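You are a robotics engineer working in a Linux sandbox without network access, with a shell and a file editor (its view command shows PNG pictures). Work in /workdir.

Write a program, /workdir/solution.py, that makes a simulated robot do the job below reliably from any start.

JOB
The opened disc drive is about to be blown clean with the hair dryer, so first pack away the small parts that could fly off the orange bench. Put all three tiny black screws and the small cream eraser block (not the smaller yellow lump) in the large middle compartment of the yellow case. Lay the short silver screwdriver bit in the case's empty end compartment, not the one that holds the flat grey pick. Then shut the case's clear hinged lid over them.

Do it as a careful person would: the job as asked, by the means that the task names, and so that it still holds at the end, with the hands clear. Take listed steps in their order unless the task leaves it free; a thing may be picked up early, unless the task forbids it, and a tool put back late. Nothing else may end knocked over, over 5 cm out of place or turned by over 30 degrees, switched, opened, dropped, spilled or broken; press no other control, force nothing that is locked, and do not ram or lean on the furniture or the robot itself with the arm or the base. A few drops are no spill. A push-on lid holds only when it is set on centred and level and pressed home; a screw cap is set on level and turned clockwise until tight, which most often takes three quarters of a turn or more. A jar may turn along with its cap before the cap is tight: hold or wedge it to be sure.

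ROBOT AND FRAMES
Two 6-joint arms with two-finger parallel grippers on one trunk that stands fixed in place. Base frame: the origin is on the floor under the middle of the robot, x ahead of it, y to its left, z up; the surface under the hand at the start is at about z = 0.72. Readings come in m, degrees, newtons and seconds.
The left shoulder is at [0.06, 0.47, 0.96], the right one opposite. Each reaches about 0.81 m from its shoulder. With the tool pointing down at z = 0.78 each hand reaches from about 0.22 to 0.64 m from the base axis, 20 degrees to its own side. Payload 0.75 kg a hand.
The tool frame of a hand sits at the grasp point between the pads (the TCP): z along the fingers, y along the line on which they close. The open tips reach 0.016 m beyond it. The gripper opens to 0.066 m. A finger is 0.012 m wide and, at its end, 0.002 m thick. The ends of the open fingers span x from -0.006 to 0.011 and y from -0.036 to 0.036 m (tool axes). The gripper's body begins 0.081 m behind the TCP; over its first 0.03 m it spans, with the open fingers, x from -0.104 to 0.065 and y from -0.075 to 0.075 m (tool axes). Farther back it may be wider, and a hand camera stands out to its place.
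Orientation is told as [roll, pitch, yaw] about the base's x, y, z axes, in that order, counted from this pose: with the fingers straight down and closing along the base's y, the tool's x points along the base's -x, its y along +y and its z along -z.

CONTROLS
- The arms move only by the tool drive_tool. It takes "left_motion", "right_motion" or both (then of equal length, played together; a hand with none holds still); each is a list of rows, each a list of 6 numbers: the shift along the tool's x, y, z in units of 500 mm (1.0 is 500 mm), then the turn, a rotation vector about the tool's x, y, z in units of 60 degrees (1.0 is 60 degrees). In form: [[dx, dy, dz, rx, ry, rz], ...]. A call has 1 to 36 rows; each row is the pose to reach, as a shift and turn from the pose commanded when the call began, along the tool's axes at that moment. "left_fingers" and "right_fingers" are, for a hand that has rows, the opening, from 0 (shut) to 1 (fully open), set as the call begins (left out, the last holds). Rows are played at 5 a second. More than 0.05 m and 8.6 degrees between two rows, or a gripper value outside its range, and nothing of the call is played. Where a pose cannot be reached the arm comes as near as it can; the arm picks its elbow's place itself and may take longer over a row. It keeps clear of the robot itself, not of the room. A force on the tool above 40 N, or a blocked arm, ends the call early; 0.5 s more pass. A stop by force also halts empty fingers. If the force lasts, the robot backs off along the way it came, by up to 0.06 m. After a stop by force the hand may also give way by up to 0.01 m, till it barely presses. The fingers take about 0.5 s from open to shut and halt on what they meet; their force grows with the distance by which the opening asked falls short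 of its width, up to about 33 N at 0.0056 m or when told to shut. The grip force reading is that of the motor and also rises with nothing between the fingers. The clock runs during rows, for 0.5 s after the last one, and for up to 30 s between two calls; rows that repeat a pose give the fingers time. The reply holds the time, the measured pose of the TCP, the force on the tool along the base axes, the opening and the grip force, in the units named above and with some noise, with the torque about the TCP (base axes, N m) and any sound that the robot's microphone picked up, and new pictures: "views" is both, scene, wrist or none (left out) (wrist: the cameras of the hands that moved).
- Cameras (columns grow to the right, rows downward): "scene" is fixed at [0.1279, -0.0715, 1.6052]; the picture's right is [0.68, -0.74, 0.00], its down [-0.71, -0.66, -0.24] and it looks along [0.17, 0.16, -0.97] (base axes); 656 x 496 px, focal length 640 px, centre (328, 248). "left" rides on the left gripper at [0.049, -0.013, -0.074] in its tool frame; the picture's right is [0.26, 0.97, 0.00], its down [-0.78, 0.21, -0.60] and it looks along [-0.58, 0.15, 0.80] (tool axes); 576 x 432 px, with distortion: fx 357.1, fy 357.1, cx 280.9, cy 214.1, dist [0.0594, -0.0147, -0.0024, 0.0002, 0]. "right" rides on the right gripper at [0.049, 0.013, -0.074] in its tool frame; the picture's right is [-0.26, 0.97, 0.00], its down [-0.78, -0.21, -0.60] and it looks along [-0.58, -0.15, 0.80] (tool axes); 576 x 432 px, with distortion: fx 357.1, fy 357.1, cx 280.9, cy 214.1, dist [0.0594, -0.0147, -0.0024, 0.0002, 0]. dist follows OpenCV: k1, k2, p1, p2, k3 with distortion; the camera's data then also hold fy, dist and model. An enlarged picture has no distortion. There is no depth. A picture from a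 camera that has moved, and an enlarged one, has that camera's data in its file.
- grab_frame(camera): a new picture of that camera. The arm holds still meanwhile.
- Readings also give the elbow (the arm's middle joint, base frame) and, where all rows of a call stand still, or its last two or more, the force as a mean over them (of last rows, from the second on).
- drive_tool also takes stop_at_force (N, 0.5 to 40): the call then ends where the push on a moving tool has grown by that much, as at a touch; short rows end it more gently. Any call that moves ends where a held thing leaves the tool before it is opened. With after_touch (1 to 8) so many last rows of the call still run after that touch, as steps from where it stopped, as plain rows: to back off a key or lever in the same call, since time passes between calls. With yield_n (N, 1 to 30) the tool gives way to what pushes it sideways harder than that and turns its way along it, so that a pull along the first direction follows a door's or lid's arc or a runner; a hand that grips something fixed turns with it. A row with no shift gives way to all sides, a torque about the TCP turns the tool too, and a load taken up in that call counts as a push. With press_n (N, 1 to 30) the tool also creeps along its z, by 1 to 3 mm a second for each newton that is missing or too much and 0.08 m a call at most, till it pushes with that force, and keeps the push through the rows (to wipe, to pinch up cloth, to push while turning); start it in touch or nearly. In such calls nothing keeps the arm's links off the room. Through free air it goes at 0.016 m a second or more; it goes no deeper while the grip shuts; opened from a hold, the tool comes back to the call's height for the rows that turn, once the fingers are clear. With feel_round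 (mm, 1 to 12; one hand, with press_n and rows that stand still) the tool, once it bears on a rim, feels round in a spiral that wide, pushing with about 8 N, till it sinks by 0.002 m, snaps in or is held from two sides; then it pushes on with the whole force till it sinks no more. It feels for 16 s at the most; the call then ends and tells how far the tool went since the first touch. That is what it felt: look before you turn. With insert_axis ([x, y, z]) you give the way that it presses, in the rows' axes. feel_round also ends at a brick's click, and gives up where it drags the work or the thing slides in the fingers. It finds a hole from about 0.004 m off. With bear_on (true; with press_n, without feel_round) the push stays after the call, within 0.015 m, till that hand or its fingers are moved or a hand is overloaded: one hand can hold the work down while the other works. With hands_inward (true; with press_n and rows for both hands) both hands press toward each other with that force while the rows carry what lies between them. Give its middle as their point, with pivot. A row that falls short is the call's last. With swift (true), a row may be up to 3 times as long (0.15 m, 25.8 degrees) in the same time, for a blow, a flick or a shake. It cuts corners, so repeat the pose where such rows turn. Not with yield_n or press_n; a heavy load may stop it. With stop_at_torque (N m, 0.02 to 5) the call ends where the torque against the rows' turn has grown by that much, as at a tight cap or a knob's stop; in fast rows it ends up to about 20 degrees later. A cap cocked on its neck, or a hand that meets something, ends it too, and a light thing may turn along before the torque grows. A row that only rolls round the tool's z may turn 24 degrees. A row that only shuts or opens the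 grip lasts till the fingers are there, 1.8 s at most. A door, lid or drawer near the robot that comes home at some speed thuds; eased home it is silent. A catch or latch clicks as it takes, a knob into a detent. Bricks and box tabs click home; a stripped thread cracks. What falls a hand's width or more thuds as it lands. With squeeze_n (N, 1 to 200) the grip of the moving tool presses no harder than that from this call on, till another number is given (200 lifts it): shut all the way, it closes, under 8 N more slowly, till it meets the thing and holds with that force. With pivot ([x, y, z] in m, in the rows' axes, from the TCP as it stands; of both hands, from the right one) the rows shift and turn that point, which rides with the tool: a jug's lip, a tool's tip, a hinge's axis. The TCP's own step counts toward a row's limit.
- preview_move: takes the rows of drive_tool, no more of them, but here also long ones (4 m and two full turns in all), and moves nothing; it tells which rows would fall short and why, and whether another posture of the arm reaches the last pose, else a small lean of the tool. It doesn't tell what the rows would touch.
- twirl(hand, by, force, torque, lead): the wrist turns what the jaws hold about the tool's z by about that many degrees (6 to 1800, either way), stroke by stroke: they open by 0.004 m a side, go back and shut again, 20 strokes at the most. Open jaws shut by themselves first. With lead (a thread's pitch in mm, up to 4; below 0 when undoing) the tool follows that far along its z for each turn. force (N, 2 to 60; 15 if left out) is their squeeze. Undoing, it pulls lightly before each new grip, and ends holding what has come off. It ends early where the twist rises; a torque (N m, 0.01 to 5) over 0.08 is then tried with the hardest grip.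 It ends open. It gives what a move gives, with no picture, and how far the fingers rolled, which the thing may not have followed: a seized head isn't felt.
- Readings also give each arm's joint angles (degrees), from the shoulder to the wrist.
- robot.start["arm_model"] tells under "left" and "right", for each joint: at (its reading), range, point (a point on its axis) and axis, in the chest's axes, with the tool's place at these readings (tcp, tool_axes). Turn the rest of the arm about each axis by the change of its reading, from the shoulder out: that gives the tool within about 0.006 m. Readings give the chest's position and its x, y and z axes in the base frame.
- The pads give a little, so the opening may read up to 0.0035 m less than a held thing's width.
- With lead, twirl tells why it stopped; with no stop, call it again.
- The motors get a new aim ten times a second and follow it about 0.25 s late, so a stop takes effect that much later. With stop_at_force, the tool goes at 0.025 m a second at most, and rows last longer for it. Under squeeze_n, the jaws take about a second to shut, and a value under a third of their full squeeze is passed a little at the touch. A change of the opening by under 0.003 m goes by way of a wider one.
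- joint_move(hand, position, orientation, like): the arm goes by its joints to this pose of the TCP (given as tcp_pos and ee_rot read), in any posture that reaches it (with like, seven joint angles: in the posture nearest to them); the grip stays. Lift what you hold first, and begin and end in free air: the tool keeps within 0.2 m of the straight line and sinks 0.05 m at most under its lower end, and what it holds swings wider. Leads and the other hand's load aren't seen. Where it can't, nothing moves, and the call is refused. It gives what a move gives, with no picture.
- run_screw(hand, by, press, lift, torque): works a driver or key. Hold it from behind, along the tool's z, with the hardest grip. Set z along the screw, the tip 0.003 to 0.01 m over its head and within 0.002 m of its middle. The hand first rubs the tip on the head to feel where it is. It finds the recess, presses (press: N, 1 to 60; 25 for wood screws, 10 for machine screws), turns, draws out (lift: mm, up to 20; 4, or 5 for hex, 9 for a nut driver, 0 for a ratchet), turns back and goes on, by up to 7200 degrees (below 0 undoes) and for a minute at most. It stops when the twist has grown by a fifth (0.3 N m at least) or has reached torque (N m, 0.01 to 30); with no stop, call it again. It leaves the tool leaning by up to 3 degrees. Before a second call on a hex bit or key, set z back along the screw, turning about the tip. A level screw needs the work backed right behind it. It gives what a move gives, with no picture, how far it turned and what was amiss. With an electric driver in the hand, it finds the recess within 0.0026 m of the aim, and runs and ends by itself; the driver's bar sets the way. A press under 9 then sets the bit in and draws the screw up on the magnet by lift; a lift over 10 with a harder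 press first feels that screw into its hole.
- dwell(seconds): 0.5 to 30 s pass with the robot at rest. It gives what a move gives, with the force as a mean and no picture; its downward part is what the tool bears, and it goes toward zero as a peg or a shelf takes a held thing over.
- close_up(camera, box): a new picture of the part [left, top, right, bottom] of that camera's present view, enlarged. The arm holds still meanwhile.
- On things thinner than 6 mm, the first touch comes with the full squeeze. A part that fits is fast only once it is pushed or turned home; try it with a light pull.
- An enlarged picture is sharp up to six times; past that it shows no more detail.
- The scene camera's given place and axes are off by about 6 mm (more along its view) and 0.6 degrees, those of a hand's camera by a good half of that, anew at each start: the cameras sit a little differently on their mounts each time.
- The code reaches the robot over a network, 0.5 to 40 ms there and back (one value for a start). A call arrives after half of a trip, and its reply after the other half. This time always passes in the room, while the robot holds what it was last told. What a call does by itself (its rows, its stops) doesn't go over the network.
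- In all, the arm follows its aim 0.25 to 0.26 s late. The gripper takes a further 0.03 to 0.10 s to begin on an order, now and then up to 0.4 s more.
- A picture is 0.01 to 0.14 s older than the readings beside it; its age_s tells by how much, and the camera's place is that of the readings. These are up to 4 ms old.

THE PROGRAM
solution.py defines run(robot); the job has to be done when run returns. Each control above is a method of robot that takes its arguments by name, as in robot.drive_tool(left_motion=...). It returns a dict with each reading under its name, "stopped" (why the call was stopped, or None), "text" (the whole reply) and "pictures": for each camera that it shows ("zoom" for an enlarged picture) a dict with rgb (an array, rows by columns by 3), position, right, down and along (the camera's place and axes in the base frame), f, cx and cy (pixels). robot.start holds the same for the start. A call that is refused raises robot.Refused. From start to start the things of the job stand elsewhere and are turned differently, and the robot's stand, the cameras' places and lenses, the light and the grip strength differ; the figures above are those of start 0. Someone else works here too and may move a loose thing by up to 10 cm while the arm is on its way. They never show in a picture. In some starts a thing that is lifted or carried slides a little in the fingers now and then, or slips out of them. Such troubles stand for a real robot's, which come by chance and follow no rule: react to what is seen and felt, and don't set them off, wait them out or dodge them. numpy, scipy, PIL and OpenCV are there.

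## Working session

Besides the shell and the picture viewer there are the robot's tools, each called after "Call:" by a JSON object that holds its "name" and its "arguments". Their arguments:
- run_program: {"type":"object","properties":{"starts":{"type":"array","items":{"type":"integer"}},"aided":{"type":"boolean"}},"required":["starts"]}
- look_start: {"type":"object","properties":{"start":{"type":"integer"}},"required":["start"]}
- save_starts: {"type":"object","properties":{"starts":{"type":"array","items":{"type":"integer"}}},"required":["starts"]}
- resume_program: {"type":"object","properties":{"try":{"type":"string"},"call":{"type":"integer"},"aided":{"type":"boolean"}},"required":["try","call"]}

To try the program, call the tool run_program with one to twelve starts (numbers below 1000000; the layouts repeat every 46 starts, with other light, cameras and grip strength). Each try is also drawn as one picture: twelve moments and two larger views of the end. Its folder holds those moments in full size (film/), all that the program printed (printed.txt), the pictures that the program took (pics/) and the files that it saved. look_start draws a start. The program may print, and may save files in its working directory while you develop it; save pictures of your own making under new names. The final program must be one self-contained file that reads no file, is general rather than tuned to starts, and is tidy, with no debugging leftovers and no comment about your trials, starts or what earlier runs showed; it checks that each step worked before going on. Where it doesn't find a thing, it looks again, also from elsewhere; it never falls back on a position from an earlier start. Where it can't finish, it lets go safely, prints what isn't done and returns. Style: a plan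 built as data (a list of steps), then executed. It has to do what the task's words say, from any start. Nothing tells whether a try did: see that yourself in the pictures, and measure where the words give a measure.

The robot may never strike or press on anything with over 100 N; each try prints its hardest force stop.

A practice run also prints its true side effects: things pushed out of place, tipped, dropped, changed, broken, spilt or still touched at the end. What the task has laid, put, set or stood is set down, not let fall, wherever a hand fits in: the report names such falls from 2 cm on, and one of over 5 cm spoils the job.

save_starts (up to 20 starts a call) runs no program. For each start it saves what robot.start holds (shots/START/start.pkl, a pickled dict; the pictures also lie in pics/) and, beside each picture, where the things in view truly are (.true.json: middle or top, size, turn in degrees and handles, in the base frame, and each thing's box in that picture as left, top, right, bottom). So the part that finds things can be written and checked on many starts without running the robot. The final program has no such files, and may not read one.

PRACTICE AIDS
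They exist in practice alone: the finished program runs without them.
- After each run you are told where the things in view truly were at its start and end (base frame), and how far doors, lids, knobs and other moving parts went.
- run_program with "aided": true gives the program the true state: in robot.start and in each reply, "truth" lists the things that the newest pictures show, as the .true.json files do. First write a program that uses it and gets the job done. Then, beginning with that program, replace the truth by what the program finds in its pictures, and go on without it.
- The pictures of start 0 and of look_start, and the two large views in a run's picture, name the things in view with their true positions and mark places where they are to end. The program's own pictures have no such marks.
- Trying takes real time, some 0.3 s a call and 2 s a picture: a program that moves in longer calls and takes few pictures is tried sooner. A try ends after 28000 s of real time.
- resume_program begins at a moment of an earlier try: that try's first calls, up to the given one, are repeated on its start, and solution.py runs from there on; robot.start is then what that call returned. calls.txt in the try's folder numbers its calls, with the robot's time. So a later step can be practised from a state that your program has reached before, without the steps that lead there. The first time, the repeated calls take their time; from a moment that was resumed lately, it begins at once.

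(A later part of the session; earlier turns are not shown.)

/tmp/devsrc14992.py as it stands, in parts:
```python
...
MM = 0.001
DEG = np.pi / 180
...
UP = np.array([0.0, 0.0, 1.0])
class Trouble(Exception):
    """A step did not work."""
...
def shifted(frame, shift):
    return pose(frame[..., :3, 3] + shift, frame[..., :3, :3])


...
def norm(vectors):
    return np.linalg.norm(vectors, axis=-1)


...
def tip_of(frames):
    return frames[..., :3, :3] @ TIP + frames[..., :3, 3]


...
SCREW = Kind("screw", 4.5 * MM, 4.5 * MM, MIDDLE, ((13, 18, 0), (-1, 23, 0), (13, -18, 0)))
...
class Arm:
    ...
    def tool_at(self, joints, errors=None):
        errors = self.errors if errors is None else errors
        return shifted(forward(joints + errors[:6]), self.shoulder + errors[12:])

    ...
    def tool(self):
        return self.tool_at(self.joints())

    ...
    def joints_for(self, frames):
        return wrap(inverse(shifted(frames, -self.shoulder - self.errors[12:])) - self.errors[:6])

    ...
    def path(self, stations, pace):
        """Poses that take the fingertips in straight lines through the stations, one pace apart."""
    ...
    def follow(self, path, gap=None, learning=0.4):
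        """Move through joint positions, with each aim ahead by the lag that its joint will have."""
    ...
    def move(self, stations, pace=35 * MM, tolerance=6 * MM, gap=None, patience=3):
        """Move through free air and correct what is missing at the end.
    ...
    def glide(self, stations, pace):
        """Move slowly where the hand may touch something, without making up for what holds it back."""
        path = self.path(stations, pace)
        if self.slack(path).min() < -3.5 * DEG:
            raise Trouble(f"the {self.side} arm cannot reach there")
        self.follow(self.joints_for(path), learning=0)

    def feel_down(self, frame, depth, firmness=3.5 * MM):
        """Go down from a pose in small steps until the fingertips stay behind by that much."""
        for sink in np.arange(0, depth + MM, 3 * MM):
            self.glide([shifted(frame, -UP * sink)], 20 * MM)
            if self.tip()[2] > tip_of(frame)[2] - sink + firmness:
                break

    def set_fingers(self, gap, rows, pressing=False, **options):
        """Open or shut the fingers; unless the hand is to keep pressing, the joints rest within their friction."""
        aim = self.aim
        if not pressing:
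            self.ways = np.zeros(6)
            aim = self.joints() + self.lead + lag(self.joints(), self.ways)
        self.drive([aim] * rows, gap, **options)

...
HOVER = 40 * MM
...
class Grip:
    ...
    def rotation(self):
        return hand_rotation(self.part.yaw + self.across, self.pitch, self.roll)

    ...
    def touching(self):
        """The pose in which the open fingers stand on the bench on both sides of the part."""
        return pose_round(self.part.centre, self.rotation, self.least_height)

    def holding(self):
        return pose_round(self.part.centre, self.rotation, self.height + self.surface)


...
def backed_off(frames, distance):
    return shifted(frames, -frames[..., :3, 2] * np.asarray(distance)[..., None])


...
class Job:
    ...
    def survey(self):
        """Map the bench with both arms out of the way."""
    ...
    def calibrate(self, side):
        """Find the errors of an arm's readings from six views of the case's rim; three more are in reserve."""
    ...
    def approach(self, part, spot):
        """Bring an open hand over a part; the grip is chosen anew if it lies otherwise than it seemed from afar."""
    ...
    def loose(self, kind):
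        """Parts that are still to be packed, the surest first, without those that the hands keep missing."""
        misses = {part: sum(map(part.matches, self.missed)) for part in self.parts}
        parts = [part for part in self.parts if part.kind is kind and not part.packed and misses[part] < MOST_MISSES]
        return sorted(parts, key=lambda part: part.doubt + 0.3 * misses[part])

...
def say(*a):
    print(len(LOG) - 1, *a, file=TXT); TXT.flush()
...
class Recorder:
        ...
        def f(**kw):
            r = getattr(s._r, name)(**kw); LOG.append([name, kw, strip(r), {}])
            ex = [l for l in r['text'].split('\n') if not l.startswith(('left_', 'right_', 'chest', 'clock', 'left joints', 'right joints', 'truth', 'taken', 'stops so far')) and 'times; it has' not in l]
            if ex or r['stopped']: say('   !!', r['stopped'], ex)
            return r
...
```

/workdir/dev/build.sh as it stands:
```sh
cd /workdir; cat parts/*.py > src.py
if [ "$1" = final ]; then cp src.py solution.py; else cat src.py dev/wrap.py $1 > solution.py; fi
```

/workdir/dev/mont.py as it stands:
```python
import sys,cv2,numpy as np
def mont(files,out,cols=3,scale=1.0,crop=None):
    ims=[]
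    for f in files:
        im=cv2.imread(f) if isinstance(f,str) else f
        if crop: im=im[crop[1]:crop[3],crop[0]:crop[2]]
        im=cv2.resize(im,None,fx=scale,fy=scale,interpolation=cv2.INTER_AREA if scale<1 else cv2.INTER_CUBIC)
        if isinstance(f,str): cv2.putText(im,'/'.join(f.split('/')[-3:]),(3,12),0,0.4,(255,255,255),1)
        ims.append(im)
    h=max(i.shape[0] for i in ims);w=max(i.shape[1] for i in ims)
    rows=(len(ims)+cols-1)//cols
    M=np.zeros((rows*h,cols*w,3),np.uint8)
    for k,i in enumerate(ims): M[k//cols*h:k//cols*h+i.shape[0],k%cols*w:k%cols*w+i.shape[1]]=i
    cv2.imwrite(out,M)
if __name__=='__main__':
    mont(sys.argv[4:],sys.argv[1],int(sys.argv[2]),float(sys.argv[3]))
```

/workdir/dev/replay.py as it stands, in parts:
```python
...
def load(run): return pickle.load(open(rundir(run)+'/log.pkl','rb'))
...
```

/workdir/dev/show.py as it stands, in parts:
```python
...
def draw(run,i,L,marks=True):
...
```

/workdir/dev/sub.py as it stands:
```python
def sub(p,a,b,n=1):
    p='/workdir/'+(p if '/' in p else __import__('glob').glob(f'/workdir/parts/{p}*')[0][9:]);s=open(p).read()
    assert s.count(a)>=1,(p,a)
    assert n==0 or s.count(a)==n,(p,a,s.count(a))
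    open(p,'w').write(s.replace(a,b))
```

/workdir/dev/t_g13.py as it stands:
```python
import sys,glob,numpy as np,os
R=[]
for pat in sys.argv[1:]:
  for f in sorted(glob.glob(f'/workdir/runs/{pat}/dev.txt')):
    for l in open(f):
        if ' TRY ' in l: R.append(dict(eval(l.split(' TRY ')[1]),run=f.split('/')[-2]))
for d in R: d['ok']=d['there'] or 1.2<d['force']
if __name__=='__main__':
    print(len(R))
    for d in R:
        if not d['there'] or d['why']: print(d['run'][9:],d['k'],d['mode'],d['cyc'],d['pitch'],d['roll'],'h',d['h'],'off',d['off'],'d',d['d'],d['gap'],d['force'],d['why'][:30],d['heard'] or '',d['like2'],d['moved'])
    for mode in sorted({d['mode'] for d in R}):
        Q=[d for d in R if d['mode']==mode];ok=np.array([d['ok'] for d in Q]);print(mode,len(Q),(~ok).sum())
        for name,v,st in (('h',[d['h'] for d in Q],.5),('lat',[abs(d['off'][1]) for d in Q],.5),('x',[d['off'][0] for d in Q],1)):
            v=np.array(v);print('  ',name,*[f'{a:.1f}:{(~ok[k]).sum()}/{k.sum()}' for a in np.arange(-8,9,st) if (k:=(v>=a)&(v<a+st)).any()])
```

View /workdir/runs/050_start146/film.png

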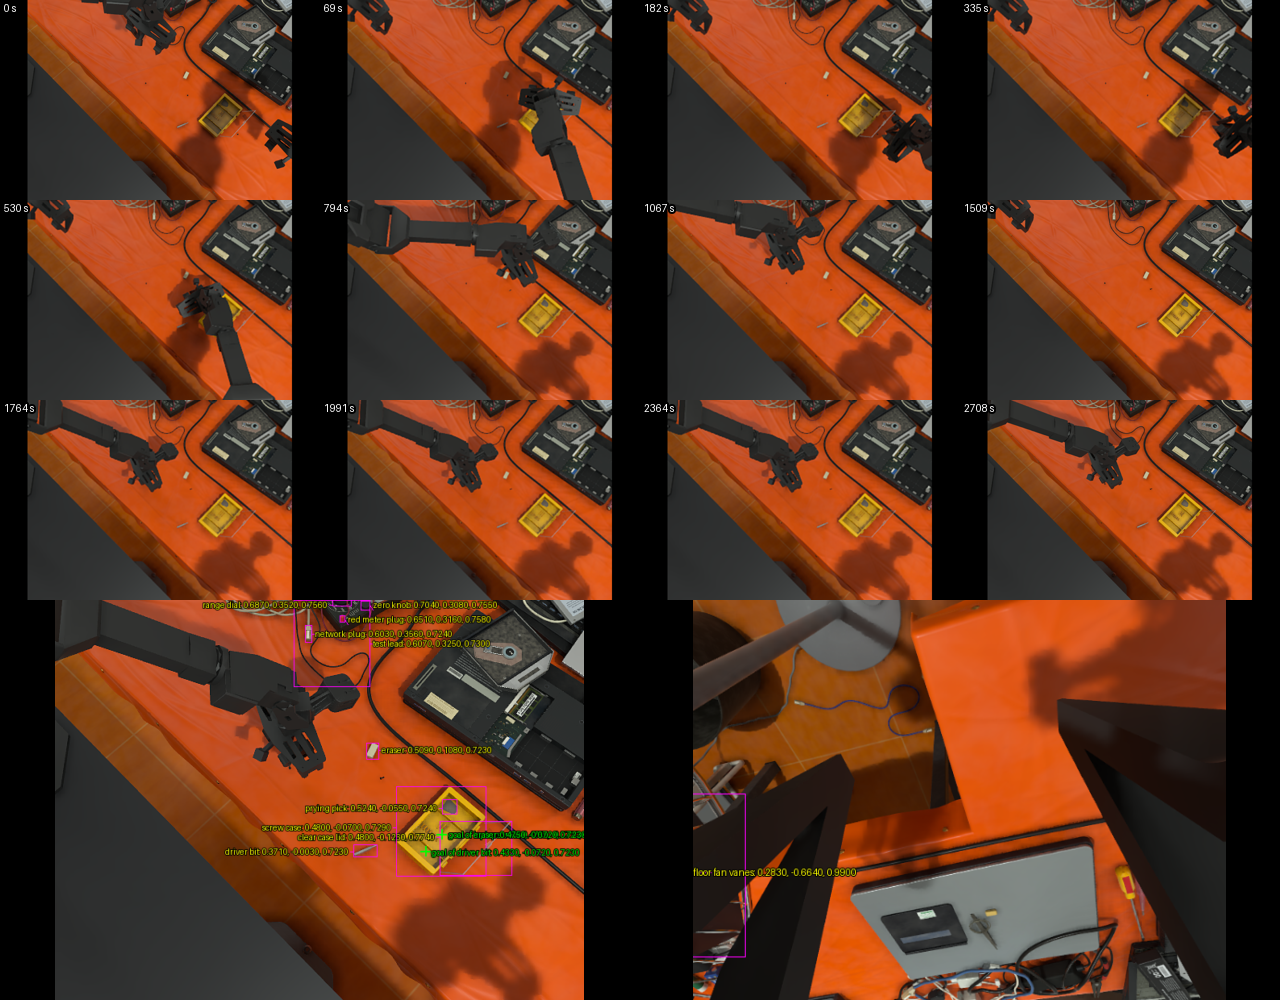

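```bash
cd /workdir; awk '$1>=490 && $1<=640' runs/050_start146/dev.txt | grep -v "glide\|touch" | cut -c1-330 | head -30
```

```text
493    !! stopped in row 4 (right hand): the held thing left the tool; the commanded pose is now the measured one ['stopped in row 4 (right hand): the held thing left the tool; the commanded pose is now the measured one']
493 TROUBLE the right arm stopped: stopped in row 4 (right hand): the held thing left the tool; the commanded pose is now the measured one
494 TRY {'k': 492, 'n': 20, 'ok': False, 'up': True, 'pitch': 30, 'roll': 0, 'h': 1.3, 'want': 2.2, 'surface': 0.7, 'off': [0.3, 0.2], 'd': [0.0, 0.0, 0.0], 'xy': [453.4, 61.3], 'hx': [0.26, 0.97], 'side': 'right', 'seq': [(1.9, 0.0)], 'why': 'left', 'after': None}
509 survey [471.96 -66.88] 0.2 lid 111 s(647,-205|0.47) s(274,-53|0.36) s(469,66|0.22) s(382,189|0.22) b(363,0|0.01) e(500,111|0.11)
509 grip screw [469.25  66.25] right [60. 35.  0.] t 1.0
512   seen screw [-0.69 -1.01] -10.0  0.89
512 grip screw [468.56  65.24] left [180.  -5.   0.] t 1.2
517   seen screw [1.2 1.7] 0.0  0.92
524 TRY {'k': 521, 'n': 3, 'ok': True, 'up': False, 'pitch': -5, 'roll': 0, 'h': 0.4, 'want': 0.4, 'surface': 1.9, 'off': [1.2, 0.9], 'd': [-0.5, 0.1, 0.1], 'xy': [469.8, 66.9], 'hx': [-0.98, 0.17], 'side': 'left', 'seq': [(3.4, 8.5)], 'why': '', 'after': (3.4, 8.5)}
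526 grip screw [469.76  66.94] left [0. 5. 0.] t 1.0
530   seen screw [-1.6  -0.76] -10.0  0.91
537 TRY {'k': 534, 'n': 3, 'ok': True, 'up': False, 'pitch': 5, 'roll': 0, 'h': 0.4, 'want': 0.4, 'surface': 2.0, 'off': [-0.7, 0.3], 'd': [0.3, 0.5, 0.1], 'xy': [468.2, 66.2], 'hx': [0.94, -0.34], 'side': 'left', 'seq': [(3.8, 8.8)], 'why': '', 'after': (3.8, 8.3)}
539 grip screw [468.16  66.17] left [180.  -5.   0.] t 1.0
543   seen screw [ 2.01 -0.89] 0.0  0.92
552 TRY {'k': 549, 'n': 5, 'ok': True, 'up': False, 'pitch': -5, 'roll': 0, 'h': 0.4, 'want': 0.4, 'surface': 2.2, 'off': [0.7, 1.1], 'd': [-2.8, 1.3, -0.2], 'xy': [470.2, 65.3], 'hx': [-0.94, 0.34], 'side': 'left', 'seq': [(3.4, 7.5)], 'why': '', 'after': (3.4, 6.8)}
567 survey [471.97 -66.86] 0.2 lid 111 s(647,-205|0.40) s(274,-53|0.36) s(474,62|0.22) s(382,189|0.21) b(363,0|0.01) e(500,111|0.11)
567 grip screw [382.88 189.88] left [300.   0.   0.] t 0.6
570   seen screw [2.12 0.53] 0.0 up 0.92
578 TRY {'k': 577, 'n': 6, 'ok': True, 'up': True, 'pitch': 0, 'roll': 0, 'h': 2.2, 'want': 1.9, 'surface': 1.7, 'off': [0.5, -0.2], 'd': [0.5, -0.1, 0.2], 'xy': [385.0, 190.4], 'hx': [-0.97, 0.26], 'side': 'left', 'seq': [(1.5, 2.9)], 'why': '', 'after': None}
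580 grip screw [385.  190.4] left [300.   0.   0.] t 0.7
584   seen screw [0.08 0.9 ] 0.0 up 0.93
590 TRY {'k': 589, 'n': 4, 'ok': True, 'up': True, 'pitch': 0, 'roll': 0, 'h': 2.1, 'want': 1.9, 'surface': 1.7, 'off': [0.6, -0.0], 'd': [-0.9, 0.6, 0.5], 'xy': [385.1, 191.3], 'hx': [-0.97, 0.26], 'side': 'left', 'seq': [(1.9, 1.8)], 'why': '', 'after': None}
592 grip screw [385.08 191.3 ] left [300.   0.   0.] t 0.8
596   seen screw [1.58 0.9 ] 0.0 up 0.93
602 TRY {'k': 601, 'n': 4, 'ok': True, 'up': True, 'pitch': 0, 'roll': 0, 'h': 1.4, 'want': 1.9, 'surface': 1.8, 'off': [-0.3, 0.3], 'd': [0.1, -0.3, -0.3], 'xy': [386.7, 192.2], 'hx': [-0.97, 0.26], 'side': 'left', 'seq': [(1.9, 3.0)], 'why': '', 'after': None}
604 grip screw [386.65 192.2 ] left [240.   0.   0.] t 0.7
608   seen screw [-0.6  -1.02] 0.0 up 0.93
616 TRY {'k': 615, 'n': 6, 'ok': True, 'up': True, 'pitch': 0, 'roll': 0, 'h': 2.1, 'want': 1.9, 'surface': 1.8, 'off': [-0.8, 0.6], 'd': [0.3, 0.5, 0.0], 'xy': [386.1, 191.2], 'hx': [-0.26, 0.97], 'side': 'left', 'seq': [(1.9, 2.9)], 'why': '', 'after': None}
618 grip screw [386.05 191.18] left [300.   0.   0.] t 0.8
623   seen screw [0.54 0.48] 0.0 up 0.92
```

```bash
cd /workdir; grep " survey" runs/050_start146/dev.txt | head -5 | cut -c1-200;  awk '$1>=200 && $1<=235 || $1>=295 && $1<=325' runs/050_start146/dev.txt | grep -v "glide\|touch\|survey" | cut -c1-420 | head -14; cat > /tmp/t3.py <<'E'
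import sys;sys.path.insert(0,'/workdir/dev')
from show import *
r='050_start146';L=load(r);ii=[j for j in range(280,500) if 'tool' in L[j][3] and L[j][3]['side']=='right'];print(ii)
mont([draw(r,i,L) for i in ii[:5]+ii[-2:-1]],'/workdir/view/a.png',3,.8)
E
python /tmp/t3.py
```

```text
13 survey [471.97 -66.87] 0.2 lid 111 s(646,-205|0.48) s(464,-148|0.26) s(274,-53|0.35) s(450,58|0.18) s(382,191|0.19) b(363,0|0.01) e(500,111|0.11)
60 survey [471.96 -66.86] 0.2 lid 110 s(647,-205|0.47) s(464,-147|0.24) s(274,-53|0.38) s(450,58|0.18) s(382,191|0.18) b(363,0|0.01) e(500,111|0.11)
76 survey [471.95 -66.89] 0.2 lid 111 s(647,-205|0.45) s(464,-148|0.26) s(274,-53|0.36) s(450,58|0.18) s(381,191|0.18) b(363,0|0.01) e(500,111|0.11)
220 survey [471.95 -66.89] 0.1 lid 110 s(648,-204|0.49) s(471,-142|0.23) s(450,58|0.18) s(382,191|0.20) b(363,0|0.01) e(500,111|0.11)
254 survey [471.95 -66.89] 0.2 lid 111 s(646,-205|0.39) s(274,-53|0.38) s(450,58|0.19) s(382,191|0.18) b(363,0|0.01) e(500,111|0.11)
204    !! stopped in row 3 (right hand): the force on the tool passed its limit at 40 N (the readings are from after the stop); the commanded pose is now the measured one ['stopped in row 3 (right hand): the force on the tool passed its limit at 40 N (the readings are from after the stop); the commanded pose is now the measured one']
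204 TROUBLE the right arm stopped: stopped in row 3 (right hand): the force on the tool passed its limit at 40 N (the readings are from after the stop); the commanded pose is now the measured one
205 TRY {'k': 203, 'n': 12, 'ok': False, 'up': True, 'pitch': 20, 'roll': 0, 'h': 1.7, 'want': 2.0, 'surface': 0.5, 'off': [0.4, 0.1], 'd': [0.0, 0.0, 0.0], 'xy': [468.0, -145.6], 'hx': [0.0, 1.0], 'side': 'right', 'seq': [(1.9, 0.1)], 'why': 'he readings are from after the stop); the commanded pose is now the measured one', 'after': None}
220 grip screw [ 471.75 -142.5 ] right [90. 25.  0.] t 0.8
224   seen screw [0.5  0.08] 10.0  0.85
224 grip screw [ 472.25 -142.42] right [75. 25.  0.] t 1.1
228   seen screw [0.23 0.  ] 0.0  0.85
235 TRY {'k': 232, 'n': 3, 'ok': True, 'up': False, 'pitch': 25, 'roll': 0, 'h': 1.4, 'want': 1.4, 'surface': 0.8, 'off': [-0.2, -1.1], 'd': [2.3, 0.8, 0.0], 'xy': [472.5, -142.4], 'hx': [0.09, 1.0], 'side': 'right', 'seq': [(2.7, 6.0)], 'why': '', 'after': (2.7, 6.0)}
301    !! stopped in row 5 (left hand): the held thing left the tool; the commanded pose is now the measured one ['stopped in row 5 (left hand): the held thing left the tool; the commanded pose is now the measured one']
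301 TROUBLE the left arm stopped: stopped in row 5 (left hand): the held thing left the tool; the commanded pose is now the measured one
302 TRY {'k': 300, 'n': 7, 'ok': False, 'up': True, 'pitch': 0, 'roll': 0, 'h': 1.5, 'want': 1.9, 'surface': 1.7, 'off': [0.2, 0.6], 'd': [0.0, 0.0, 0.0], 'xy': [383.9, 192.0], 'hx': [-0.97, 0.26], 'side': 'left', 'seq': [(2.3, 0.1)], 'why': 'left', 'after': None}
317 grip screw [450.25  58.  ] right [75. 30.  0.] t 1.2
321   seen screw [0.45 0.03] 0.0 up 0.94
[321, 375, 405, 423, 442, 471, 494]
```

View /workdir/view/a.png

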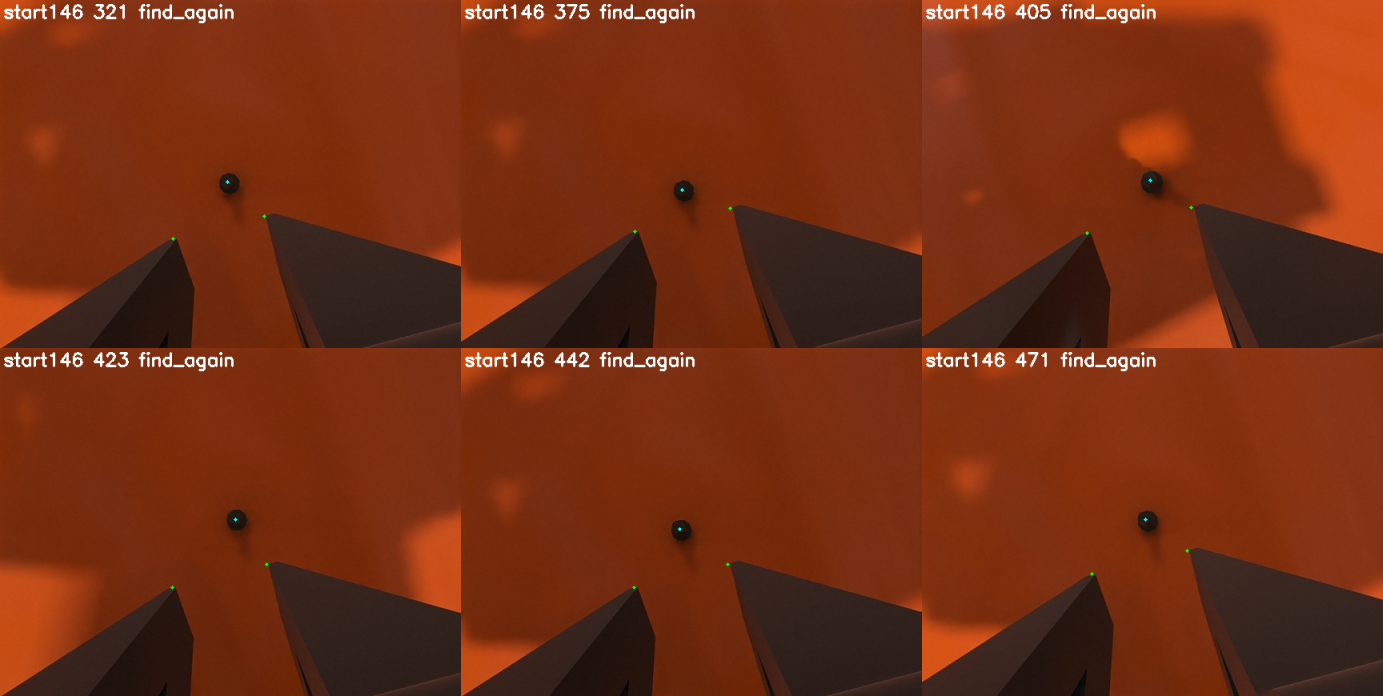

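```bash
cd /workdir; cat > /tmp/t4.py <<'E'
import sys;sys.path.insert(0,'/workdir/dev')
from t_g15 import R
from replay import *
Ls={};c=0
for d in R:
    if d['up'] and d['n']>=19:
        c+=1
        if c%4: continue
        L=Ls.get(d['run']) or Ls.setdefault(d['run'],load('/workdir/runs/'+d['run']))
        js=[j for j in range(d['k']-d['n'],d['k']+1)];j0=max(j for j in js if 'feel' in L[j][3].get('by','') or 'glide' in L[j][3].get('by',''))
        print(d['run'][9:],d['k'],d['side'][0],d['pitch'],' '.join('%s%.1f/%.1f'%('v' if L[j][3]['ways'][1]>0 else '^',L[j][3]['err'][2],np.hypot(*L[j][3]['err'][:2])) for j in range(j0+1,d['k']+1)))
print(c,len(R))
E
python /tmp/t4.py '050*'
```

```text
117 1323 l 0 ^-1.7/0.4 ^-0.4/1.1 ^0.6/1.1 ^0.5/0.6 ^1.3/1.6 ^1.5/1.7 ^1.1/0.6 v-0.5/0.7 v-1.5/0.8 v-0.6/1.0 v-0.6/0.6 v-0.9/0.1 v-1.0/0.4 v-1.1/0.5 v-1.3/0.8 v-1.2/0.9 v-1.2/0.9 v-0.7/0.4
129 712 l 0 ^-0.3/1.7 ^0.6/0.9 ^0.7/0.4 ^0.8/0.3 ^1.1/0.6 ^1.9/1.4 ^2.1/1.4 ^1.7/1.0 ^1.8/0.8 ^1.8/0.8 ^1.9/0.7 v-1.7/1.3 v-1.7/1.2 ^-0.8/0.2 ^-0.7/0.6 ^-1.3/1.0 ^-1.3/1.1 ^-0.9/0.9
129 1399 l 0 v-1.8/0.3 v-1.9/0.2 ^0.9/1.3 ^1.2/1.5 ^1.9/0.9 ^2.2/0.7 v-0.6/1.4 v-1.5/1.7 v-0.9/0.6 v-1.8/0.6 v-0.5/0.7 v-1.9/1.0 v-1.8/1.2 v-1.0/0.6 v-1.3/0.4 v-1.4/1.0 v-1.9/1.5 v-1.4/1.3 v0.3/1.2
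131 230 r 40 ^-0.8/0.7 ^-0.7/0.9 ^-0.6/1.1 ^-0.5/1.0 ^1.0/0.2 ^0.6/0.4 ^0.4/0.9 ^1.7/0.7 ^2.1/0.7 ^1.8/0.5 ^2.5/0.7 v2.3/1.4 v-0.7/0.5 v-0.7/0.5 v-0.6/0.4 v-0.6/0.2
131 694 l 0 ^-1.1/0.2 ^0.6/0.5 ^0.8/0.6 ^0.9/0.4 ^1.9/0.5 ^1.8/1.8 ^1.9/1.7 ^1.8/0.2 ^2.0/0.2 v-1.6/1.7 v-1.6/1.5 v-1.7/1.4 v-1.6/1.5 v-1.6/0.2 ^-1.4/0.4 ^-1.0/0.7 ^-0.8/1.5 ^-0.3/0.1
131 1636 r -5 ^-1.3/0.2 ^-1.1/1.5 ^1.5/0.3 ^4.5/2.8 ^2.5/2.0 v-1.0/0.8 v-1.6/0.2 v-1.6/0.2 v-1.6/0.3 v-1.6/0.3 v-1.6/0.4 v0.7/0.8 v-1.5/1.7 v-1.4/1.7 v-1.5/1.7 v1.0/1.1 v0.8/1.2 v0.9/1.4
139 365 r -15 v-0.8/1.2 v-0.9/0.5 v-0.8/0.7 v-0.9/0.7 v-1.0/0.5 v-1.0/0.5 v-1.0/0.4 v-0.8/0.7 v-0.7/0.9 v-1.0/0.5 v-1.1/0.6 v-1.1/0.5 v-1.1/0.5 v-1.0/0.5 v-0.9/0.7 v-0.9/0.8 v2.0/0.5 v0.4/0.6
139 858 r 25 v-0.7/0.7 v-0.6/0.6 v-0.7/0.5 v-0.6/0.5 v-0.6/0.5 v-0.6/0.9 v-0.6/0.8 v-0.6/0.7 v-0.8/0.6 v-0.7/0.9 v-0.7/1.5 v-0.7/0.6 v-0.7/0.8 v-0.7/0.8 v-0.7/1.0 v-0.6/0.9 v-0.1/1.1
139 1276 r 15 ^-0.7/0.9 ^-0.8/0.5 ^6.4/2.9 v-1.1/1.1 v-1.0/0.8 v-1.3/0.5 v-1.3/0.4 v-1.2/0.5 v-1.2/0.4 v-1.3/0.5 v-1.0/0.5 v-1.1/0.3 v-1.1/0.3 v-1.0/0.4 v-1.0/0.3 v-1.0/0.3 v-1.0/0.3 v-1.0/0.4
139 1880 r 20 v-0.7/0.8 v-0.7/0.8 v-0.7/0.7 v-0.7/0.7 v-0.6/0.6 v-0.6/0.5 v-0.7/0.9 v-0.7/1.2 v-0.4/1.0 v-0.8/0.5 v1.1/0.5 v-0.6/1.1 v-0.5/1.0 v-0.4/1.0 v-0.3/0.7
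140 341 l -20 v-0.7/0.9 v-0.7/1.0 v-0.7/1.0 v-0.7/0.9 v-0.7/0.8 v-0.7/0.8 v-0.7/0.7 v-0.6/0.2 v-0.6/0.4 v-0.6/0.5 v-0.6/0.5 v-0.6/0.0 v-0.5/0.4 v-0.6/0.8 v-0.6/0.7 v-0.6/0.2
140 509 l -20 v-0.7/0.5 v-0.7/0.6 v-0.7/0.6 v-0.7/0.6 v-0.7/0.6 v-0.7/0.6 v-0.7/0.5 v-0.7/0.6 v-0.7/0.6 v-0.7/0.5 v-0.7/0.4 v-0.7/0.4 v-0.7/0.5 v-0.6/0.6 v-0.6/0.4 v-0.5/0.5
140 1356 r -20 v-0.7/0.2 ^1.0/0.3 ^1.3/0.4 ^1.5/0.6 ^1.7/0.9 ^2.0/1.0 ^2.2/0.9 ^2.2/1.5 ^2.3/1.6 ^1.8/2.2 ^1.5/1.7 ^0.9/0.4 v-1.0/0.1 ^-0.8/0.4 ^-0.8/0.5 ^-0.7/0.5
141 193 l 0 ^-1.7/0.9 ^1.1/1.6 ^1.0/1.0 ^1.0/1.1 ^1.1/0.9 ^0.9/0.3 ^1.2/0.2 ^1.3/0.5 ^1.7/0.8 ^2.1/1.1 v-1.9/0.5 ^-1.8/0.8 ^-1.7/0.2 ^-0.9/0.4 ^-0.3/1.1
141 659 l 0 ^1.0/1.6 ^1.6/1.4 ^0.9/0.6 ^1.1/0.2 ^1.4/0.2 ^1.6/0.6 ^1.9/1.0 ^2.1/1.8 ^2.1/1.6 v-1.9/0.9 ^-1.8/1.1 ^-1.6/1.1 ^-1.5/0.7 ^-1.7/0.5 ^-1.3/2.0 ^-0.8/1.0 ^-0.2/1.6
141 1342 l 0 ^-0.4/0.9 ^1.0/0.6 v-1.2/0.1 v-1.5/0.5 ^-0.0/1.5 ^0.5/1.1 ^0.8/1.0 ^1.2/0.5 ^1.3/0.4 ^1.4/0.4 ^1.5/0.8 v-1.8/0.2 v-1.9/0.2 v-1.9/0.2 v-1.9/0.2 v-1.6/1.5 ^1.8/0.3 ^2.1/0.7 v0.6/0.1
146 462 r 30 v-0.8/0.5 ^-0.6/0.2 ^0.6/0.5 ^1.0/0.3 ^1.6/0.0 v-0.4/1.0 v-0.5/0.7 v-0.7/0.8 v-0.7/0.9 v-0.8/0.7 v-0.7/0.7 v-0.7/1.3 v-1.0/1.5 v-1.0/1.4 v-1.1/1.5 v-0.2/0.9
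146 871 l 0 ^1.2/0.9 ^2.3/1.1 v-1.4/0.3 v-1.4/0.1 v-1.4/0.2 v-1.4/0.2 v-1.5/0.2 v-1.5/0.2 v-1.5/0.6 v-1.3/1.3 v-1.8/2.1 ^5.0/0.6 v2.3/0.8 v1.5/2.0 v0.4/0.4
146 1238 l 0 ^0.6/3.2 ^1.0/3.2 ^1.1/1.7 v-0.9/1.2 v-1.5/1.6 v-1.5/1.9 v-0.8/1.5 v-1.2/2.1 v-2.0/1.4 v-1.5/1.6 v-1.4/1.4 v-1.1/1.4 v-0.9/0.8 v-0.9/0.6 v-1.1/0.3 v-2.1/1.2 ^4.5/2.0 v3.8/2.4 v3.3/2.4 v1.4/0.5
149 599 r 0 v-1.9/0.9 v-1.8/0.9 v-1.8/0.8 v-1.8/0.8 v-1.7/0.9 ^3.3/0.3 v2.8/0.7 v-0.8/1.8 v-0.9/1.7 v-0.5/1.1 v-2.0/1.0 ^3.6/1.8 v2.4/1.6 v2.4/1.4 v-0.6/1.1 v-1.9/1.1 v-1.7/1.4 v0.4/0.8
149 930 r -5 v-1.5/1.4 v-1.5/1.1 ^1.7/0.7 v1.8/1.4 v0.7/0.9 v-1.0/0.6 v-1.0/1.0 ^1.3/0.8 ^1.3/0.6 ^1.5/0.5 ^1.7/0.5 ^1.8/1.0 ^2.3/1.7 v-1.3/1.2 v-1.3/1.1 v-1.2/0.2 v-1.2/0.2 v-1.2/0.1
87 679
```

```bash
cd /workdir; cat > dev/g16.py <<'E'

def fine(arm, frame, mode, out):
    goal = tip_of(frame)
    for k in range(20):
        joints = arm.joints_for(frame); miss = arm.tip() - goal
        if mode == 'B' and abs(miss[2]) > .5 * MM: arm.ways = np.where([0, 1, 0, 0, 0, 0], np.sign(miss[2]), arm.ways)
        if mode == 'C' and k or mode == 'D':
            joints[1], arm.ways[1] = arm.joints()[1], 0
            steps = np.diag([1, 0, 1, 1, 1, 0]) * 0.1 * DEG
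            tip = tip_of(arm.tool_at(joints))
            joints += (goal - tip) @ np.linalg.pinv(tip_of(arm.tool_at(joints + steps)) - tip) @ steps
        arm.follow([joints])
        miss = arm.tip() - goal; out.append((round(float(miss[2]) / MM, 1), round(float(norm(miss[:2])) / MM, 1)))
        if abs(miss[2]) < .45 * MM and norm(miss[:2]) < 1.2 * MM: return
def trial(robot):
    job = Job(robot); job.survey(); job.calibrate('left'); job.calibrate('right')
    rng = np.random.default_rng(1)
    for part in [p for p in job.loose(SCREW) if p.doubt < .3] * 2:
        try:
            grip = job.approach(part, SCREW.spots[0]); arm = grip.arm; touching = grip.touching()
            arm.move([backed_off(touching, 13 * MM)], 6 * MM, 2.5 * MM)
            for mode in 'ABCD' * 4:
                arm.move([backed_off(touching, 13 * MM)], 6 * MM, 2.5 * MM)
                arm.move([shifted(touching, UP * 4.5 * MM)], 3 * MM, np.array([1.5, 1.5, 2.5]) * MM)
                arm.feel_down(touching, 6 * MM, 2.5 * MM)
                grip.surface = arm.tip()[2] - tip_of(touching)[2]; out = []
                fine(arm, grip.holding(), mode, out); t0 = arm.tip()
                tilt = Rotation.from_matrix(grip.rotation.T @ arm.tool()[:3, :3]).magnitude() / DEG
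                arm.set_fingers(arm.gap, 4)
                say('FINE', repr((mode, arm.side, round(grip.pitch / DEG), out, ((arm.tip() - t0) / MM).round(1).tolist(), round(float(tilt), 1))))
            arm.glide([backed_off(grip.holding(), HOVER)], 10 * MM)
        except Trouble: pass
E
bash dev/build.sh dev/g16.py
```

```text
(no output)
```

Call:
{"name": "run_program", "arguments": {"starts": [140,146], "aided": true}}

```text
start 140: the program ran to its end; ended at 1372 s after 1077 calls; force stops 0; side effects: none; picture: runs/051_start140/film.png
truly, at the start (base frame, m): screw case middle well top [0.457, 0.003, 0.723], turned -45.0 degrees; laptop screw middle [0.577, -0.089, 0.723], turned -178.0 degrees; eraser middle [0.351, 0.151, 0.723], turned 111.0 degrees; driver bit middle [0.374, 0.019, 0.723], turned 41.0 degrees; screw case near well top [0.428, -0.027, 0.723], turned -45.0 degrees; clear case lid middle [0.499, -0.032, 0.774], turned to 110.0 degrees (shut 0.0, open 180.0); screw case middle [0.46, 0.007, 0.729], turned -45.0 degrees; red meter plug middle [0.307, 0.401, 0.758], turned -57.0 degrees; test lead middle [0.27, 0.377, 0.73]; zero knob middle [0.351, 0.433, 0.755], turned to -0.0 degrees (shut -90.0, open 90.0); prying pick middle [0.48, 0.049, 0.724], turned -45.0 degrees; laser sled middle [0.565, 0.333, 0.76], slid to 0.0 (shut 0.0, open 0.016); range dial middle [0.307, 0.452, 0.756], turned to -0.0 degrees (shut 0.0, open 330.0); network plug middle [0.245, 0.395, 0.724], turned -92.0 degrees; near memory clip middle [0.604, 0.198, 0.748], turned to 0.0 degrees (shut 0.0, open 4.0); drive spindle middle [0.602, 0.324, 0.76], turned to -0.0 degrees (shut 0.0, open 360.0)
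truly, at the end (base frame, m): screw case middle well top [0.457, 0.003, 0.723], turned -45.0 degrees; laptop screw middle [0.226, 0.041, 0.723], turned -80.0 degrees; eraser middle [0.351, 0.151, 0.723], turned 111.0 degrees; driver bit middle [0.374, 0.019, 0.723], turned 41.0 degrees; clear case lid middle [0.499, -0.032, 0.774], turned to 110.0 degrees (shut 0.0, open 180.0); red meter plug middle [0.307, 0.401, 0.758], turned -57.0 degrees; screw case middle [0.46, 0.007, 0.729], turned -45.0 degrees; range dial middle [0.307, 0.452, 0.756], turned to -0.0 degrees (shut 0.0, open 330.0); zero knob middle [0.351, 0.433, 0.755], turned to -0.0 degrees (shut -90.0, open 90.0); prying pick middle [0.48, 0.049, 0.724], turned -45.0 degrees; test lead middle [0.313, 0.475, 0.748]; test lead middle [0.27, 0.377, 0.73]; multimeter middle [0.339, 0.471, 0.737], turned -57.0 degrees; network plug middle [0.245, 0.395, 0.724], turned -92.0 degrees; phone plug middle [0.282, 0.529, 0.723], turned -40.0 degrees; white usb lead middle [0.192, 0.516, 0.734]
truly, parts that move: clear case lid turns from 0 (shut) to 180 (open) degrees: 110 at the start, 110 to 110 on the way, 110 at the end; zero knob turns from -90 (shut) to 90 (open) degrees: -0 at the start, -0 to -0 on the way, -0 at the end; laser sled slides from 0 (shut) to 16 (open) mm: 0 at the start, 0 to 0 on the way, 0 at the end; range dial turns from 0 (shut) to 330 (open) degrees: -0 at the start, -0 to -0 on the way, -0 at the end; near memory clip turns from 0 (shut) to 4 (open) degrees: 0 at the start, 0 to 0 on the way, 0 at the end; drive spindle turns from 0 (shut) to 360 (open) degrees: -0 at the start, -0 to -0 on the way, -0 at the end; black laptop lid turns from 0 (shut) to 125 (open) degrees: -0 at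 the start, -0 to -0 on the way, -0 at the end; far memory clip turns from 0 (shut) to 4 (open) degrees: 0 at the start, 0 to 0 on the way, 0 at the end

start 146: the program ran to its end; ended at 1282 s after 1019 calls; force stops 0; side effects: none; picture: runs/051_start146/film.png
truly, at the start (base frame, m): laptop screw middle [0.459, 0.055, 0.723], turned 11.0 degrees; screw case middle well top [0.475, -0.072, 0.723], turned -90.0 degrees; laptop screw middle [0.473, -0.151, 0.723], turned 68.0 degrees; eraser middle [0.509, 0.108, 0.723], turned -162.0 degrees; driver bit middle [0.371, -0.003, 0.723], turned -22.0 degrees; screw case near well top [0.433, -0.072, 0.723], turned -90.0 degrees; clear case lid middle [0.48, -0.126, 0.774], turned to 110.0 degrees (shut 0.0, open 180.0); hair dryer cord middle [0.593, -0.253, 0.726]; screw case middle [0.48, -0.07, 0.729], turned -90.0 degrees; test lead middle [0.607, 0.325, 0.73]; red meter plug middle [0.651, 0.316, 0.758], turned -102.0 degrees; network plug middle [0.603, 0.356, 0.724], turned -137.0 degrees; prying pick middle [0.524, -0.055, 0.724], turned -90.0 degrees; mains tester middle [0.722, -0.211, 0.727], turned 5.0 degrees; flat screwdriver middle [0.765, -0.221, 0.729], turned 11.0 degrees; zero knob middle [0.704, 0.308, 0.755], turned to -0.0 degrees (shut -90.0, open 90.0)
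truly, at the end (base frame, m): laptop screw middle [0.459, 0.055, 0.723], turned 11.0 degrees; screw case middle well top [0.475, -0.072, 0.723], turned -90.0 degrees; laptop screw middle [0.473, -0.151, 0.723], turned 68.0 degrees; eraser middle [0.509, 0.108, 0.723], turned -162.0 degrees; driver bit middle [0.371, -0.003, 0.723], turned -22.0 degrees; screw case near well top [0.433, -0.072, 0.723], turned -90.0 degrees; clear case lid middle [0.48, -0.126, 0.774], turned to 110.0 degrees (shut 0.0, open 180.0); screw case middle [0.48, -0.07, 0.729], turned -90.0 degrees; prying pick middle [0.524, -0.055, 0.724], turned -90.0 degrees; hair dryer cord middle [0.593, -0.253, 0.726]; mains tester middle [0.722, -0.211, 0.727], turned 5.0 degrees; near memory clip middle [0.717, -0.038, 0.748], turned to 0.0 degrees (shut 0.0, open 4.0); opened laptop middle [0.746, -0.019, 0.74], turned -85.0 degrees; memory module middle [0.751, -0.03, 0.746], turned -85.0 degrees; black laptop lid middle [0.745, -0.019, 0.723], turned to -0.0 degrees (shut 0.0, open 125.0); far memory clip middle [0.786, -0.032, 0.748], turned to 0.0 degrees (shut 0.0, open 4.0)
truly, parts that move: clear case lid turns from 0 (shut) to 180 (open) degrees: 110 at the start, 110 to 110 on the way, 110 at the end; zero knob turns from -90 (shut) to 90 (open) degrees: -0 at the start, -0 to -0 on the way, -0 at the end; silver laptop lid turns from 0 (shut) to 130 (open) degrees: -0 at the start, -0 to -0 on the way, -0 at the end; near memory clip turns from 0 (shut) to 4 (open) degrees: 0 at the start, 0 to 0 on the way, 0 at the end; black laptop lid turns from 0 (shut) to 125 (open) degrees: -0 at the start, -0 to -0 on the way, -0 at the end; far memory clip turns from 0 (shut) to 4 (open) degrees: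 0 at the start, 0 to 0 on the way, 0 at the end; laser sled slides from 0 (shut) to 16 (open) mm: 0 at the start, 0 to 0 on the way, 0 at the end; range dial turns from 0 (shut) to 330 (open) degrees: -0 at the start, -0 to -0 on the way, -0 at the end
```

```bash
cd /workdir; cat > dev/t_g16.py <<'E'
import sys,glob,numpy as np
R=[eval(l.split(' FINE ')[1]) for f in glob.glob(f'/workdir/runs/{sys.argv[1]}/dev.txt') for l in open(f) if ' FINE ' in l]
for mode in sorted({r[0] for r in R}):
    Q=[r for r in R if r[0]==mode];n=np.array([len(r[3]) for r in Q]);d=np.array([r[4] for r in Q])
    print(mode,len(Q),'calls',np.percentile(n,[25,50,75,90]),'out',(n==20).sum(),'dz',np.percentile(d[:,2],[0,10,50,90,100]),'dxy',np.hypot(d[:,0],d[:,1]).mean().round(2),'tilt',np.percentile([r[5] for r in Q],[50,100]),'maxlat',max(b for r in Q for a,b in r[3]))
    for r in [r for r in Q if len(r[3])==20][:3]: print('   ',r[1][0],r[2],*['%g/%g'%p for p in r[3]])
E
python dev/t_g16.py '051*'
```

```text
A 48 calls [ 2.75  5.5  12.25 19.  ] out 4 dz [-0.6  -0.23  0.1   0.79  2.1 ] dxy 0.53 tilt [0.2 0.5] maxlat 2.9
    l 25 -0.7/0.7 -0.7/0.6 -0.7/0.5 -0.7/0.5 -0.7/0.5 -0.7/0.4 -0.7/0.4 -0.6/0.4 -0.7/0.3 -0.7/0.3 -0.7/0.3 -0.7/0.4 -0.7/0.4 -0.7/0.2 -0.8/0.2 -0.7/0.3 -0.7/0.3 -0.7/0.3 -0.7/0.1 -0.7/0.1
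    l 0 -1.6/1.4 -1.4/1.2 0.5/0.7 0.6/0.8 0.9/1.3 1.3/0.8 1.3/1.4 1.3/0.8 0.6/0.6 -0.6/0.6 -0.6/0.5 -0.7/0.5 -0.9/0.4 -1/0.3 -0.9/0.4 -1/0.3 -1/1.2 -0.9/1.1 -0.9/1.3 -0.8/1.5
    r -20 -0.8/0.6 -0.7/0.6 -0.7/0.6 -0.7/0.6 -0.7/0.5 -0.7/0.6 -0.7/0.6 -0.7/0.5 -0.7/0.5 -0.7/0.5 -0.7/0.4 -0.7/0.4 -0.7/0.5 -0.7/0.4 -0.7/0.3 -0.7/1 -0.7/1.2 -0.6/2.1 -0.6/1.7 -0.6/1.6
B 48 calls [1.  2.5 4.  5. ] out 0 dz [-0.5  -0.23  0.1   0.4   1.7 ] dxy 0.44 tilt [0.2 0.4] maxlat 2.8
C 48 calls [2. 2. 4. 5.] out 0 dz [-1.8 -0.2 -0.   0.3  2.1] dxy 0.37 tilt [0.3 0.8] maxlat 2.8
D 48 calls [1.75 3.   4.   5.  ] out 0 dz [-0.4  -0.2   0.05  0.36  1.1 ] dxy 0.37 tilt [0.4 1. ] maxlat 4.0
```

```bash
cd /workdir; cat > /tmp/t5.py <<'E'
import sys;sys.path.insert(0,'/workdir/dev')
from t_g15 import R
import numpy as np
from collections import defaultdict
D=defaultdict(list)
for a,b in zip(R,R[1:]):
    v=np.array(b['xy'])-a['xy']
    if a['run']==b['run'] and a['ok'] and a['up'] and b['up'] and not a['after'] and np.hypot(*v)<8 and np.dot(a['hx'],b['hx'])>.95 and a['side']==b['side'] and a['pitch']==b['pitch']:
        hx=np.array(a['hx']);hy=np.array([hx[1],-hx[0]])
        D[a['run'][9:],a['side'],abs(a['pitch'])>10].append((v@hy+a['off'][1]-a['d'][1],v@hx-a['d'][0],v@hy-a['d'][1]))
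for k,v in sorted(D.items()):
    if len(v)>4: print(k,len(v),np.mean(v,0).round(2),np.std(v,0).round(2))
E
python /tmp/t5.py '050*'; cat > /tmp/t6.py <<'E'
import sys;sys.path.insert(0,'/workdir/dev')
from t_g13 import R
import numpy as np
for nm,f in(('flat',lambda d:abs(d['pitch'])<=10),('pitched',lambda d:abs(d['pitch'])>10)):
  Q=[d for d in R if d['mode']!='press' and 1.3<d['h']<3 and f(d)];ok=np.array([d['ok'] for d in Q])
  for name,v,st in (('lat',[abs(d['off'][1]) for d in Q],.5),('x',[d['off'][0] for d in Q],1)):
    v=np.array(v);print(nm,name,*[f'{a:.1f}:{(~ok[k]).sum()}/{k.sum()}' for a in np.arange(-8,9,st) if (k:=(v>=a)&(v<a+st)).any()])
E
python /tmp/t6.py '04[789]*'
```

```text
('117', 'left', False) 39 [-0.05  0.2  -0.09] [0.2  0.58 0.44]
('129', 'left', False) 20 [-1.14  0.02 -1.08] [0.18 0.32 0.33]
('129', 'right', False) 11 [0.15 0.05 0.28] [0.17 0.52 0.34]
('129', 'right', True) 5 [-0.77  0.43 -1.01] [0.12 1.26 0.59]
('131', 'left', False) 12 [ 0.38 -0.02  0.54] [0.28 0.3  0.34]
('131', 'right', False) 10 [0.82 0.29 0.78] [0.15 1.05 0.41]
('131', 'right', True) 9 [-0.17  0.84  0.01] [0.17 0.7  0.46]
('139', 'left', False) 6 [0.46 0.17 0.48] [0.08 0.33 0.33]
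('139', 'right', True) 19 [-0.78  0.3  -0.9 ] [0.58 0.9  0.68]
('140', 'left', False) 7 [0.96 0.06 0.96] [0.32 0.43 0.5 ]
('140', 'right', True) 14 [ 0.97 -0.26  0.95] [0.24 0.82 0.61]
('141', 'left', False) 19 [0.22 0.02 0.1 ] [0.28 0.51 0.4 ]
('146', 'left', False) 23 [ 0.49 -0.11  0.51] [0.21 0.25 0.49]
('146', 'right', True) 6 [0.6  0.79 0.42] [0.22 0.45 0.64]
('149', 'right', False) 21 [-0.01 -0.02  0.06] [0.37 0.32 0.54]
flat lat 0.0:1/23 0.5:0/16 1.0:0/13 1.5:1/11 2.0:0/14 2.5:0/10 3.0:0/10 3.5:0/8 4.0:0/2 4.5:0/1
flat x -4.0:0/1 -3.0:0/4 -2.0:0/19 -1.0:1/38 0.0:0/27 1.0:1/15 2.0:0/3 4.0:0/1
pitched lat 0.0:0/17 0.5:1/23 1.0:0/19 1.5:0/7 2.0:1/6 2.5:1/2 3.0:0/1
pitched x -5.0:0/1 -4.0:0/6 -3.0:1/12 -2.0:0/13 -1.0:1/14 0.0:0/19 1.0:1/8 2.0:0/1 3.0:0/1
```

```bash
cd /workdir; python - <<'E'
import sys;sys.path.insert(0,'/workdir/dev')
from sub import sub
sub('50','''tolerance=6 * MM, gap=None, patience=3):
        """Move through free air and correct what is missing at the end.

        The tolerance may differ by axis; it widens after as many corrections as the patience allows.
        """''','''tolerance=6 * MM, gap=None):
        """Move through free air and correct what is missing at the end; the tolerance may differ by axis."""''')
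sub('50','np.r_[np.zeros(patience), 0.1, 0.2, 0.5, 1, 2, 4] * MM','np.array([0, 0, 0, 0.2, 0.5, 1, 2, 4]) * MM')
sub('50','''    def glide(self''','''    def settle(self, frame):
        """Bring the fingertips to the very height of a pose close by; the shoulder turns back at the least miss."""
        for _ in range(40):
            miss = self.tip() - tip_of(frame)
            level = abs(miss[2]) < 0.35 * MM
            if level and norm(miss[:2]) < 0.9 * MM:
                return
            self.ways[1] = 0 if level else np.sign(miss[2])
            self.follow([self.joints_for(frame)])
        raise Trouble(f"the {self.side} arm does not get to its place")

    def glide(self''')
sub('70','arm.move([grip.holding()], 3 * MM, np.array([1.3, 1.3, 0.55]) * MM, patience=14)','arm.settle(grip.holding())')
sub('60','SHANK_HOLD = 1.9 * MM','SHANK_HOLD = 2.1 * MM')
sub('60','self.least_height + 0.7 * MM','self.least_height + MM')
E
ls shots | wc -l; ls shots/3 shots/3/pics; python - <<'E'
import json,glob,numpy as np
for s in sorted(int(d.split('/')[-1]) for d in glob.glob('/workdir/shots/*')):
    T={}
    for f in glob.glob(f'/workdir/shots/{s}/pics/*.true.json'):
        j=json.load(open(f));j=j if isinstance(j,list) else j.get('things',j)
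        for t in j: T[(t['name'],tuple(t.get('middle',t.get('top'))))]=t
    if s==3: print(list(T.values())[0])
    c=[t for k,t in T.items() if k[0]=='screw case'][0];a=np.radians([v for k,v in c.items() if 'turn' in k][0]+90)
    for k in T:
        if k[0]=='laptop screw':
            d=(np.array(k[1])-c['middle'])[:2]*1e3;u=np.array([d@[np.cos(a),np.sin(a)],d@[-np.sin(a),np.cos(a)]])
            if -100<u[1]<-30 and abs(u[0])<85: print(s,s%46,u.round(),k[1][:2],end=' | ')
E
```

```text
193
shots/3:
pics
start.pkl

shots/3/pics:
000_left.json
000_left.png
000_left.true.json
000_right.json
000_right.png
000_right.true.json
000_scene.json
000_scene.png
000_scene.true.jsonTraceback (most recent call last):
  File "<stdin>", line 6, in <module>
TypeError: 'NoneType' object is not iterable
```

```bash
cd /workdir; head -c 400 shots/3/pics/000_scene.true.json; echo; python - <<'E'
import json,glob,numpy as np
n=0
for s in sorted(int(d.split('/')[-1]) for d in glob.glob('/workdir/shots/[0-9]*')):
    T={}
    for f in glob.glob(f'/workdir/shots/{s}/pics/*.true.json'):
        j=json.load(open(f));j=j if isinstance(j,list) else j.get('things',j)
        for t in j:
            p=next(v for k,v in t.items() if isinstance(v,list) and len(v)==3);t['middle']=p;T[(t['name'],tuple(p))]=t
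    c=[t for k,t in T.items() if k[0]=='screw case'][0];a=np.radians([v for k,v in c.items() if 'turn' in k or 'yaw' in k][0]+90)
    for k in T:
        if k[0]=='laptop screw':
            n+=1;d=(np.array(k[1])-c['middle'])[:2]*1e3;u=np.array([d@[np.cos(a),np.sin(a)],d@[-np.sin(a),np.cos(a)]])
            if -100<u[1]<-30 and abs(u[0])<85: print(s,s%46,u.round(),k[1][:2],end=' | ')
print(n)
E
```

```text
{"time_s": 0.0, "things": [{"name": "screw case middle well", "top": [0.457, 0.073, 0.723], "size": [0.064, 0.056], "yaw": -45.0}, {"name": "laptop screw", "centre": [0.308, 0.031, 0.723], "size": [0.005, 0.004, 0.007], "yaw": 179.0, "tilt": 0, "foot_top_z": [0.72, 0.727]}, {"name": "laptop screw", "centre": [0.484, 0.014, 0.723], "size": [0.005, 0.004, 0.006], "yaw": 162.0, "tilt": 0, "foot_top_z
1 1 [-50. -83.] (0.43, -0.153) | Traceback (most recent call last):
  File "<stdin>", line 9, in <module>
IndexError: list index out of range
```

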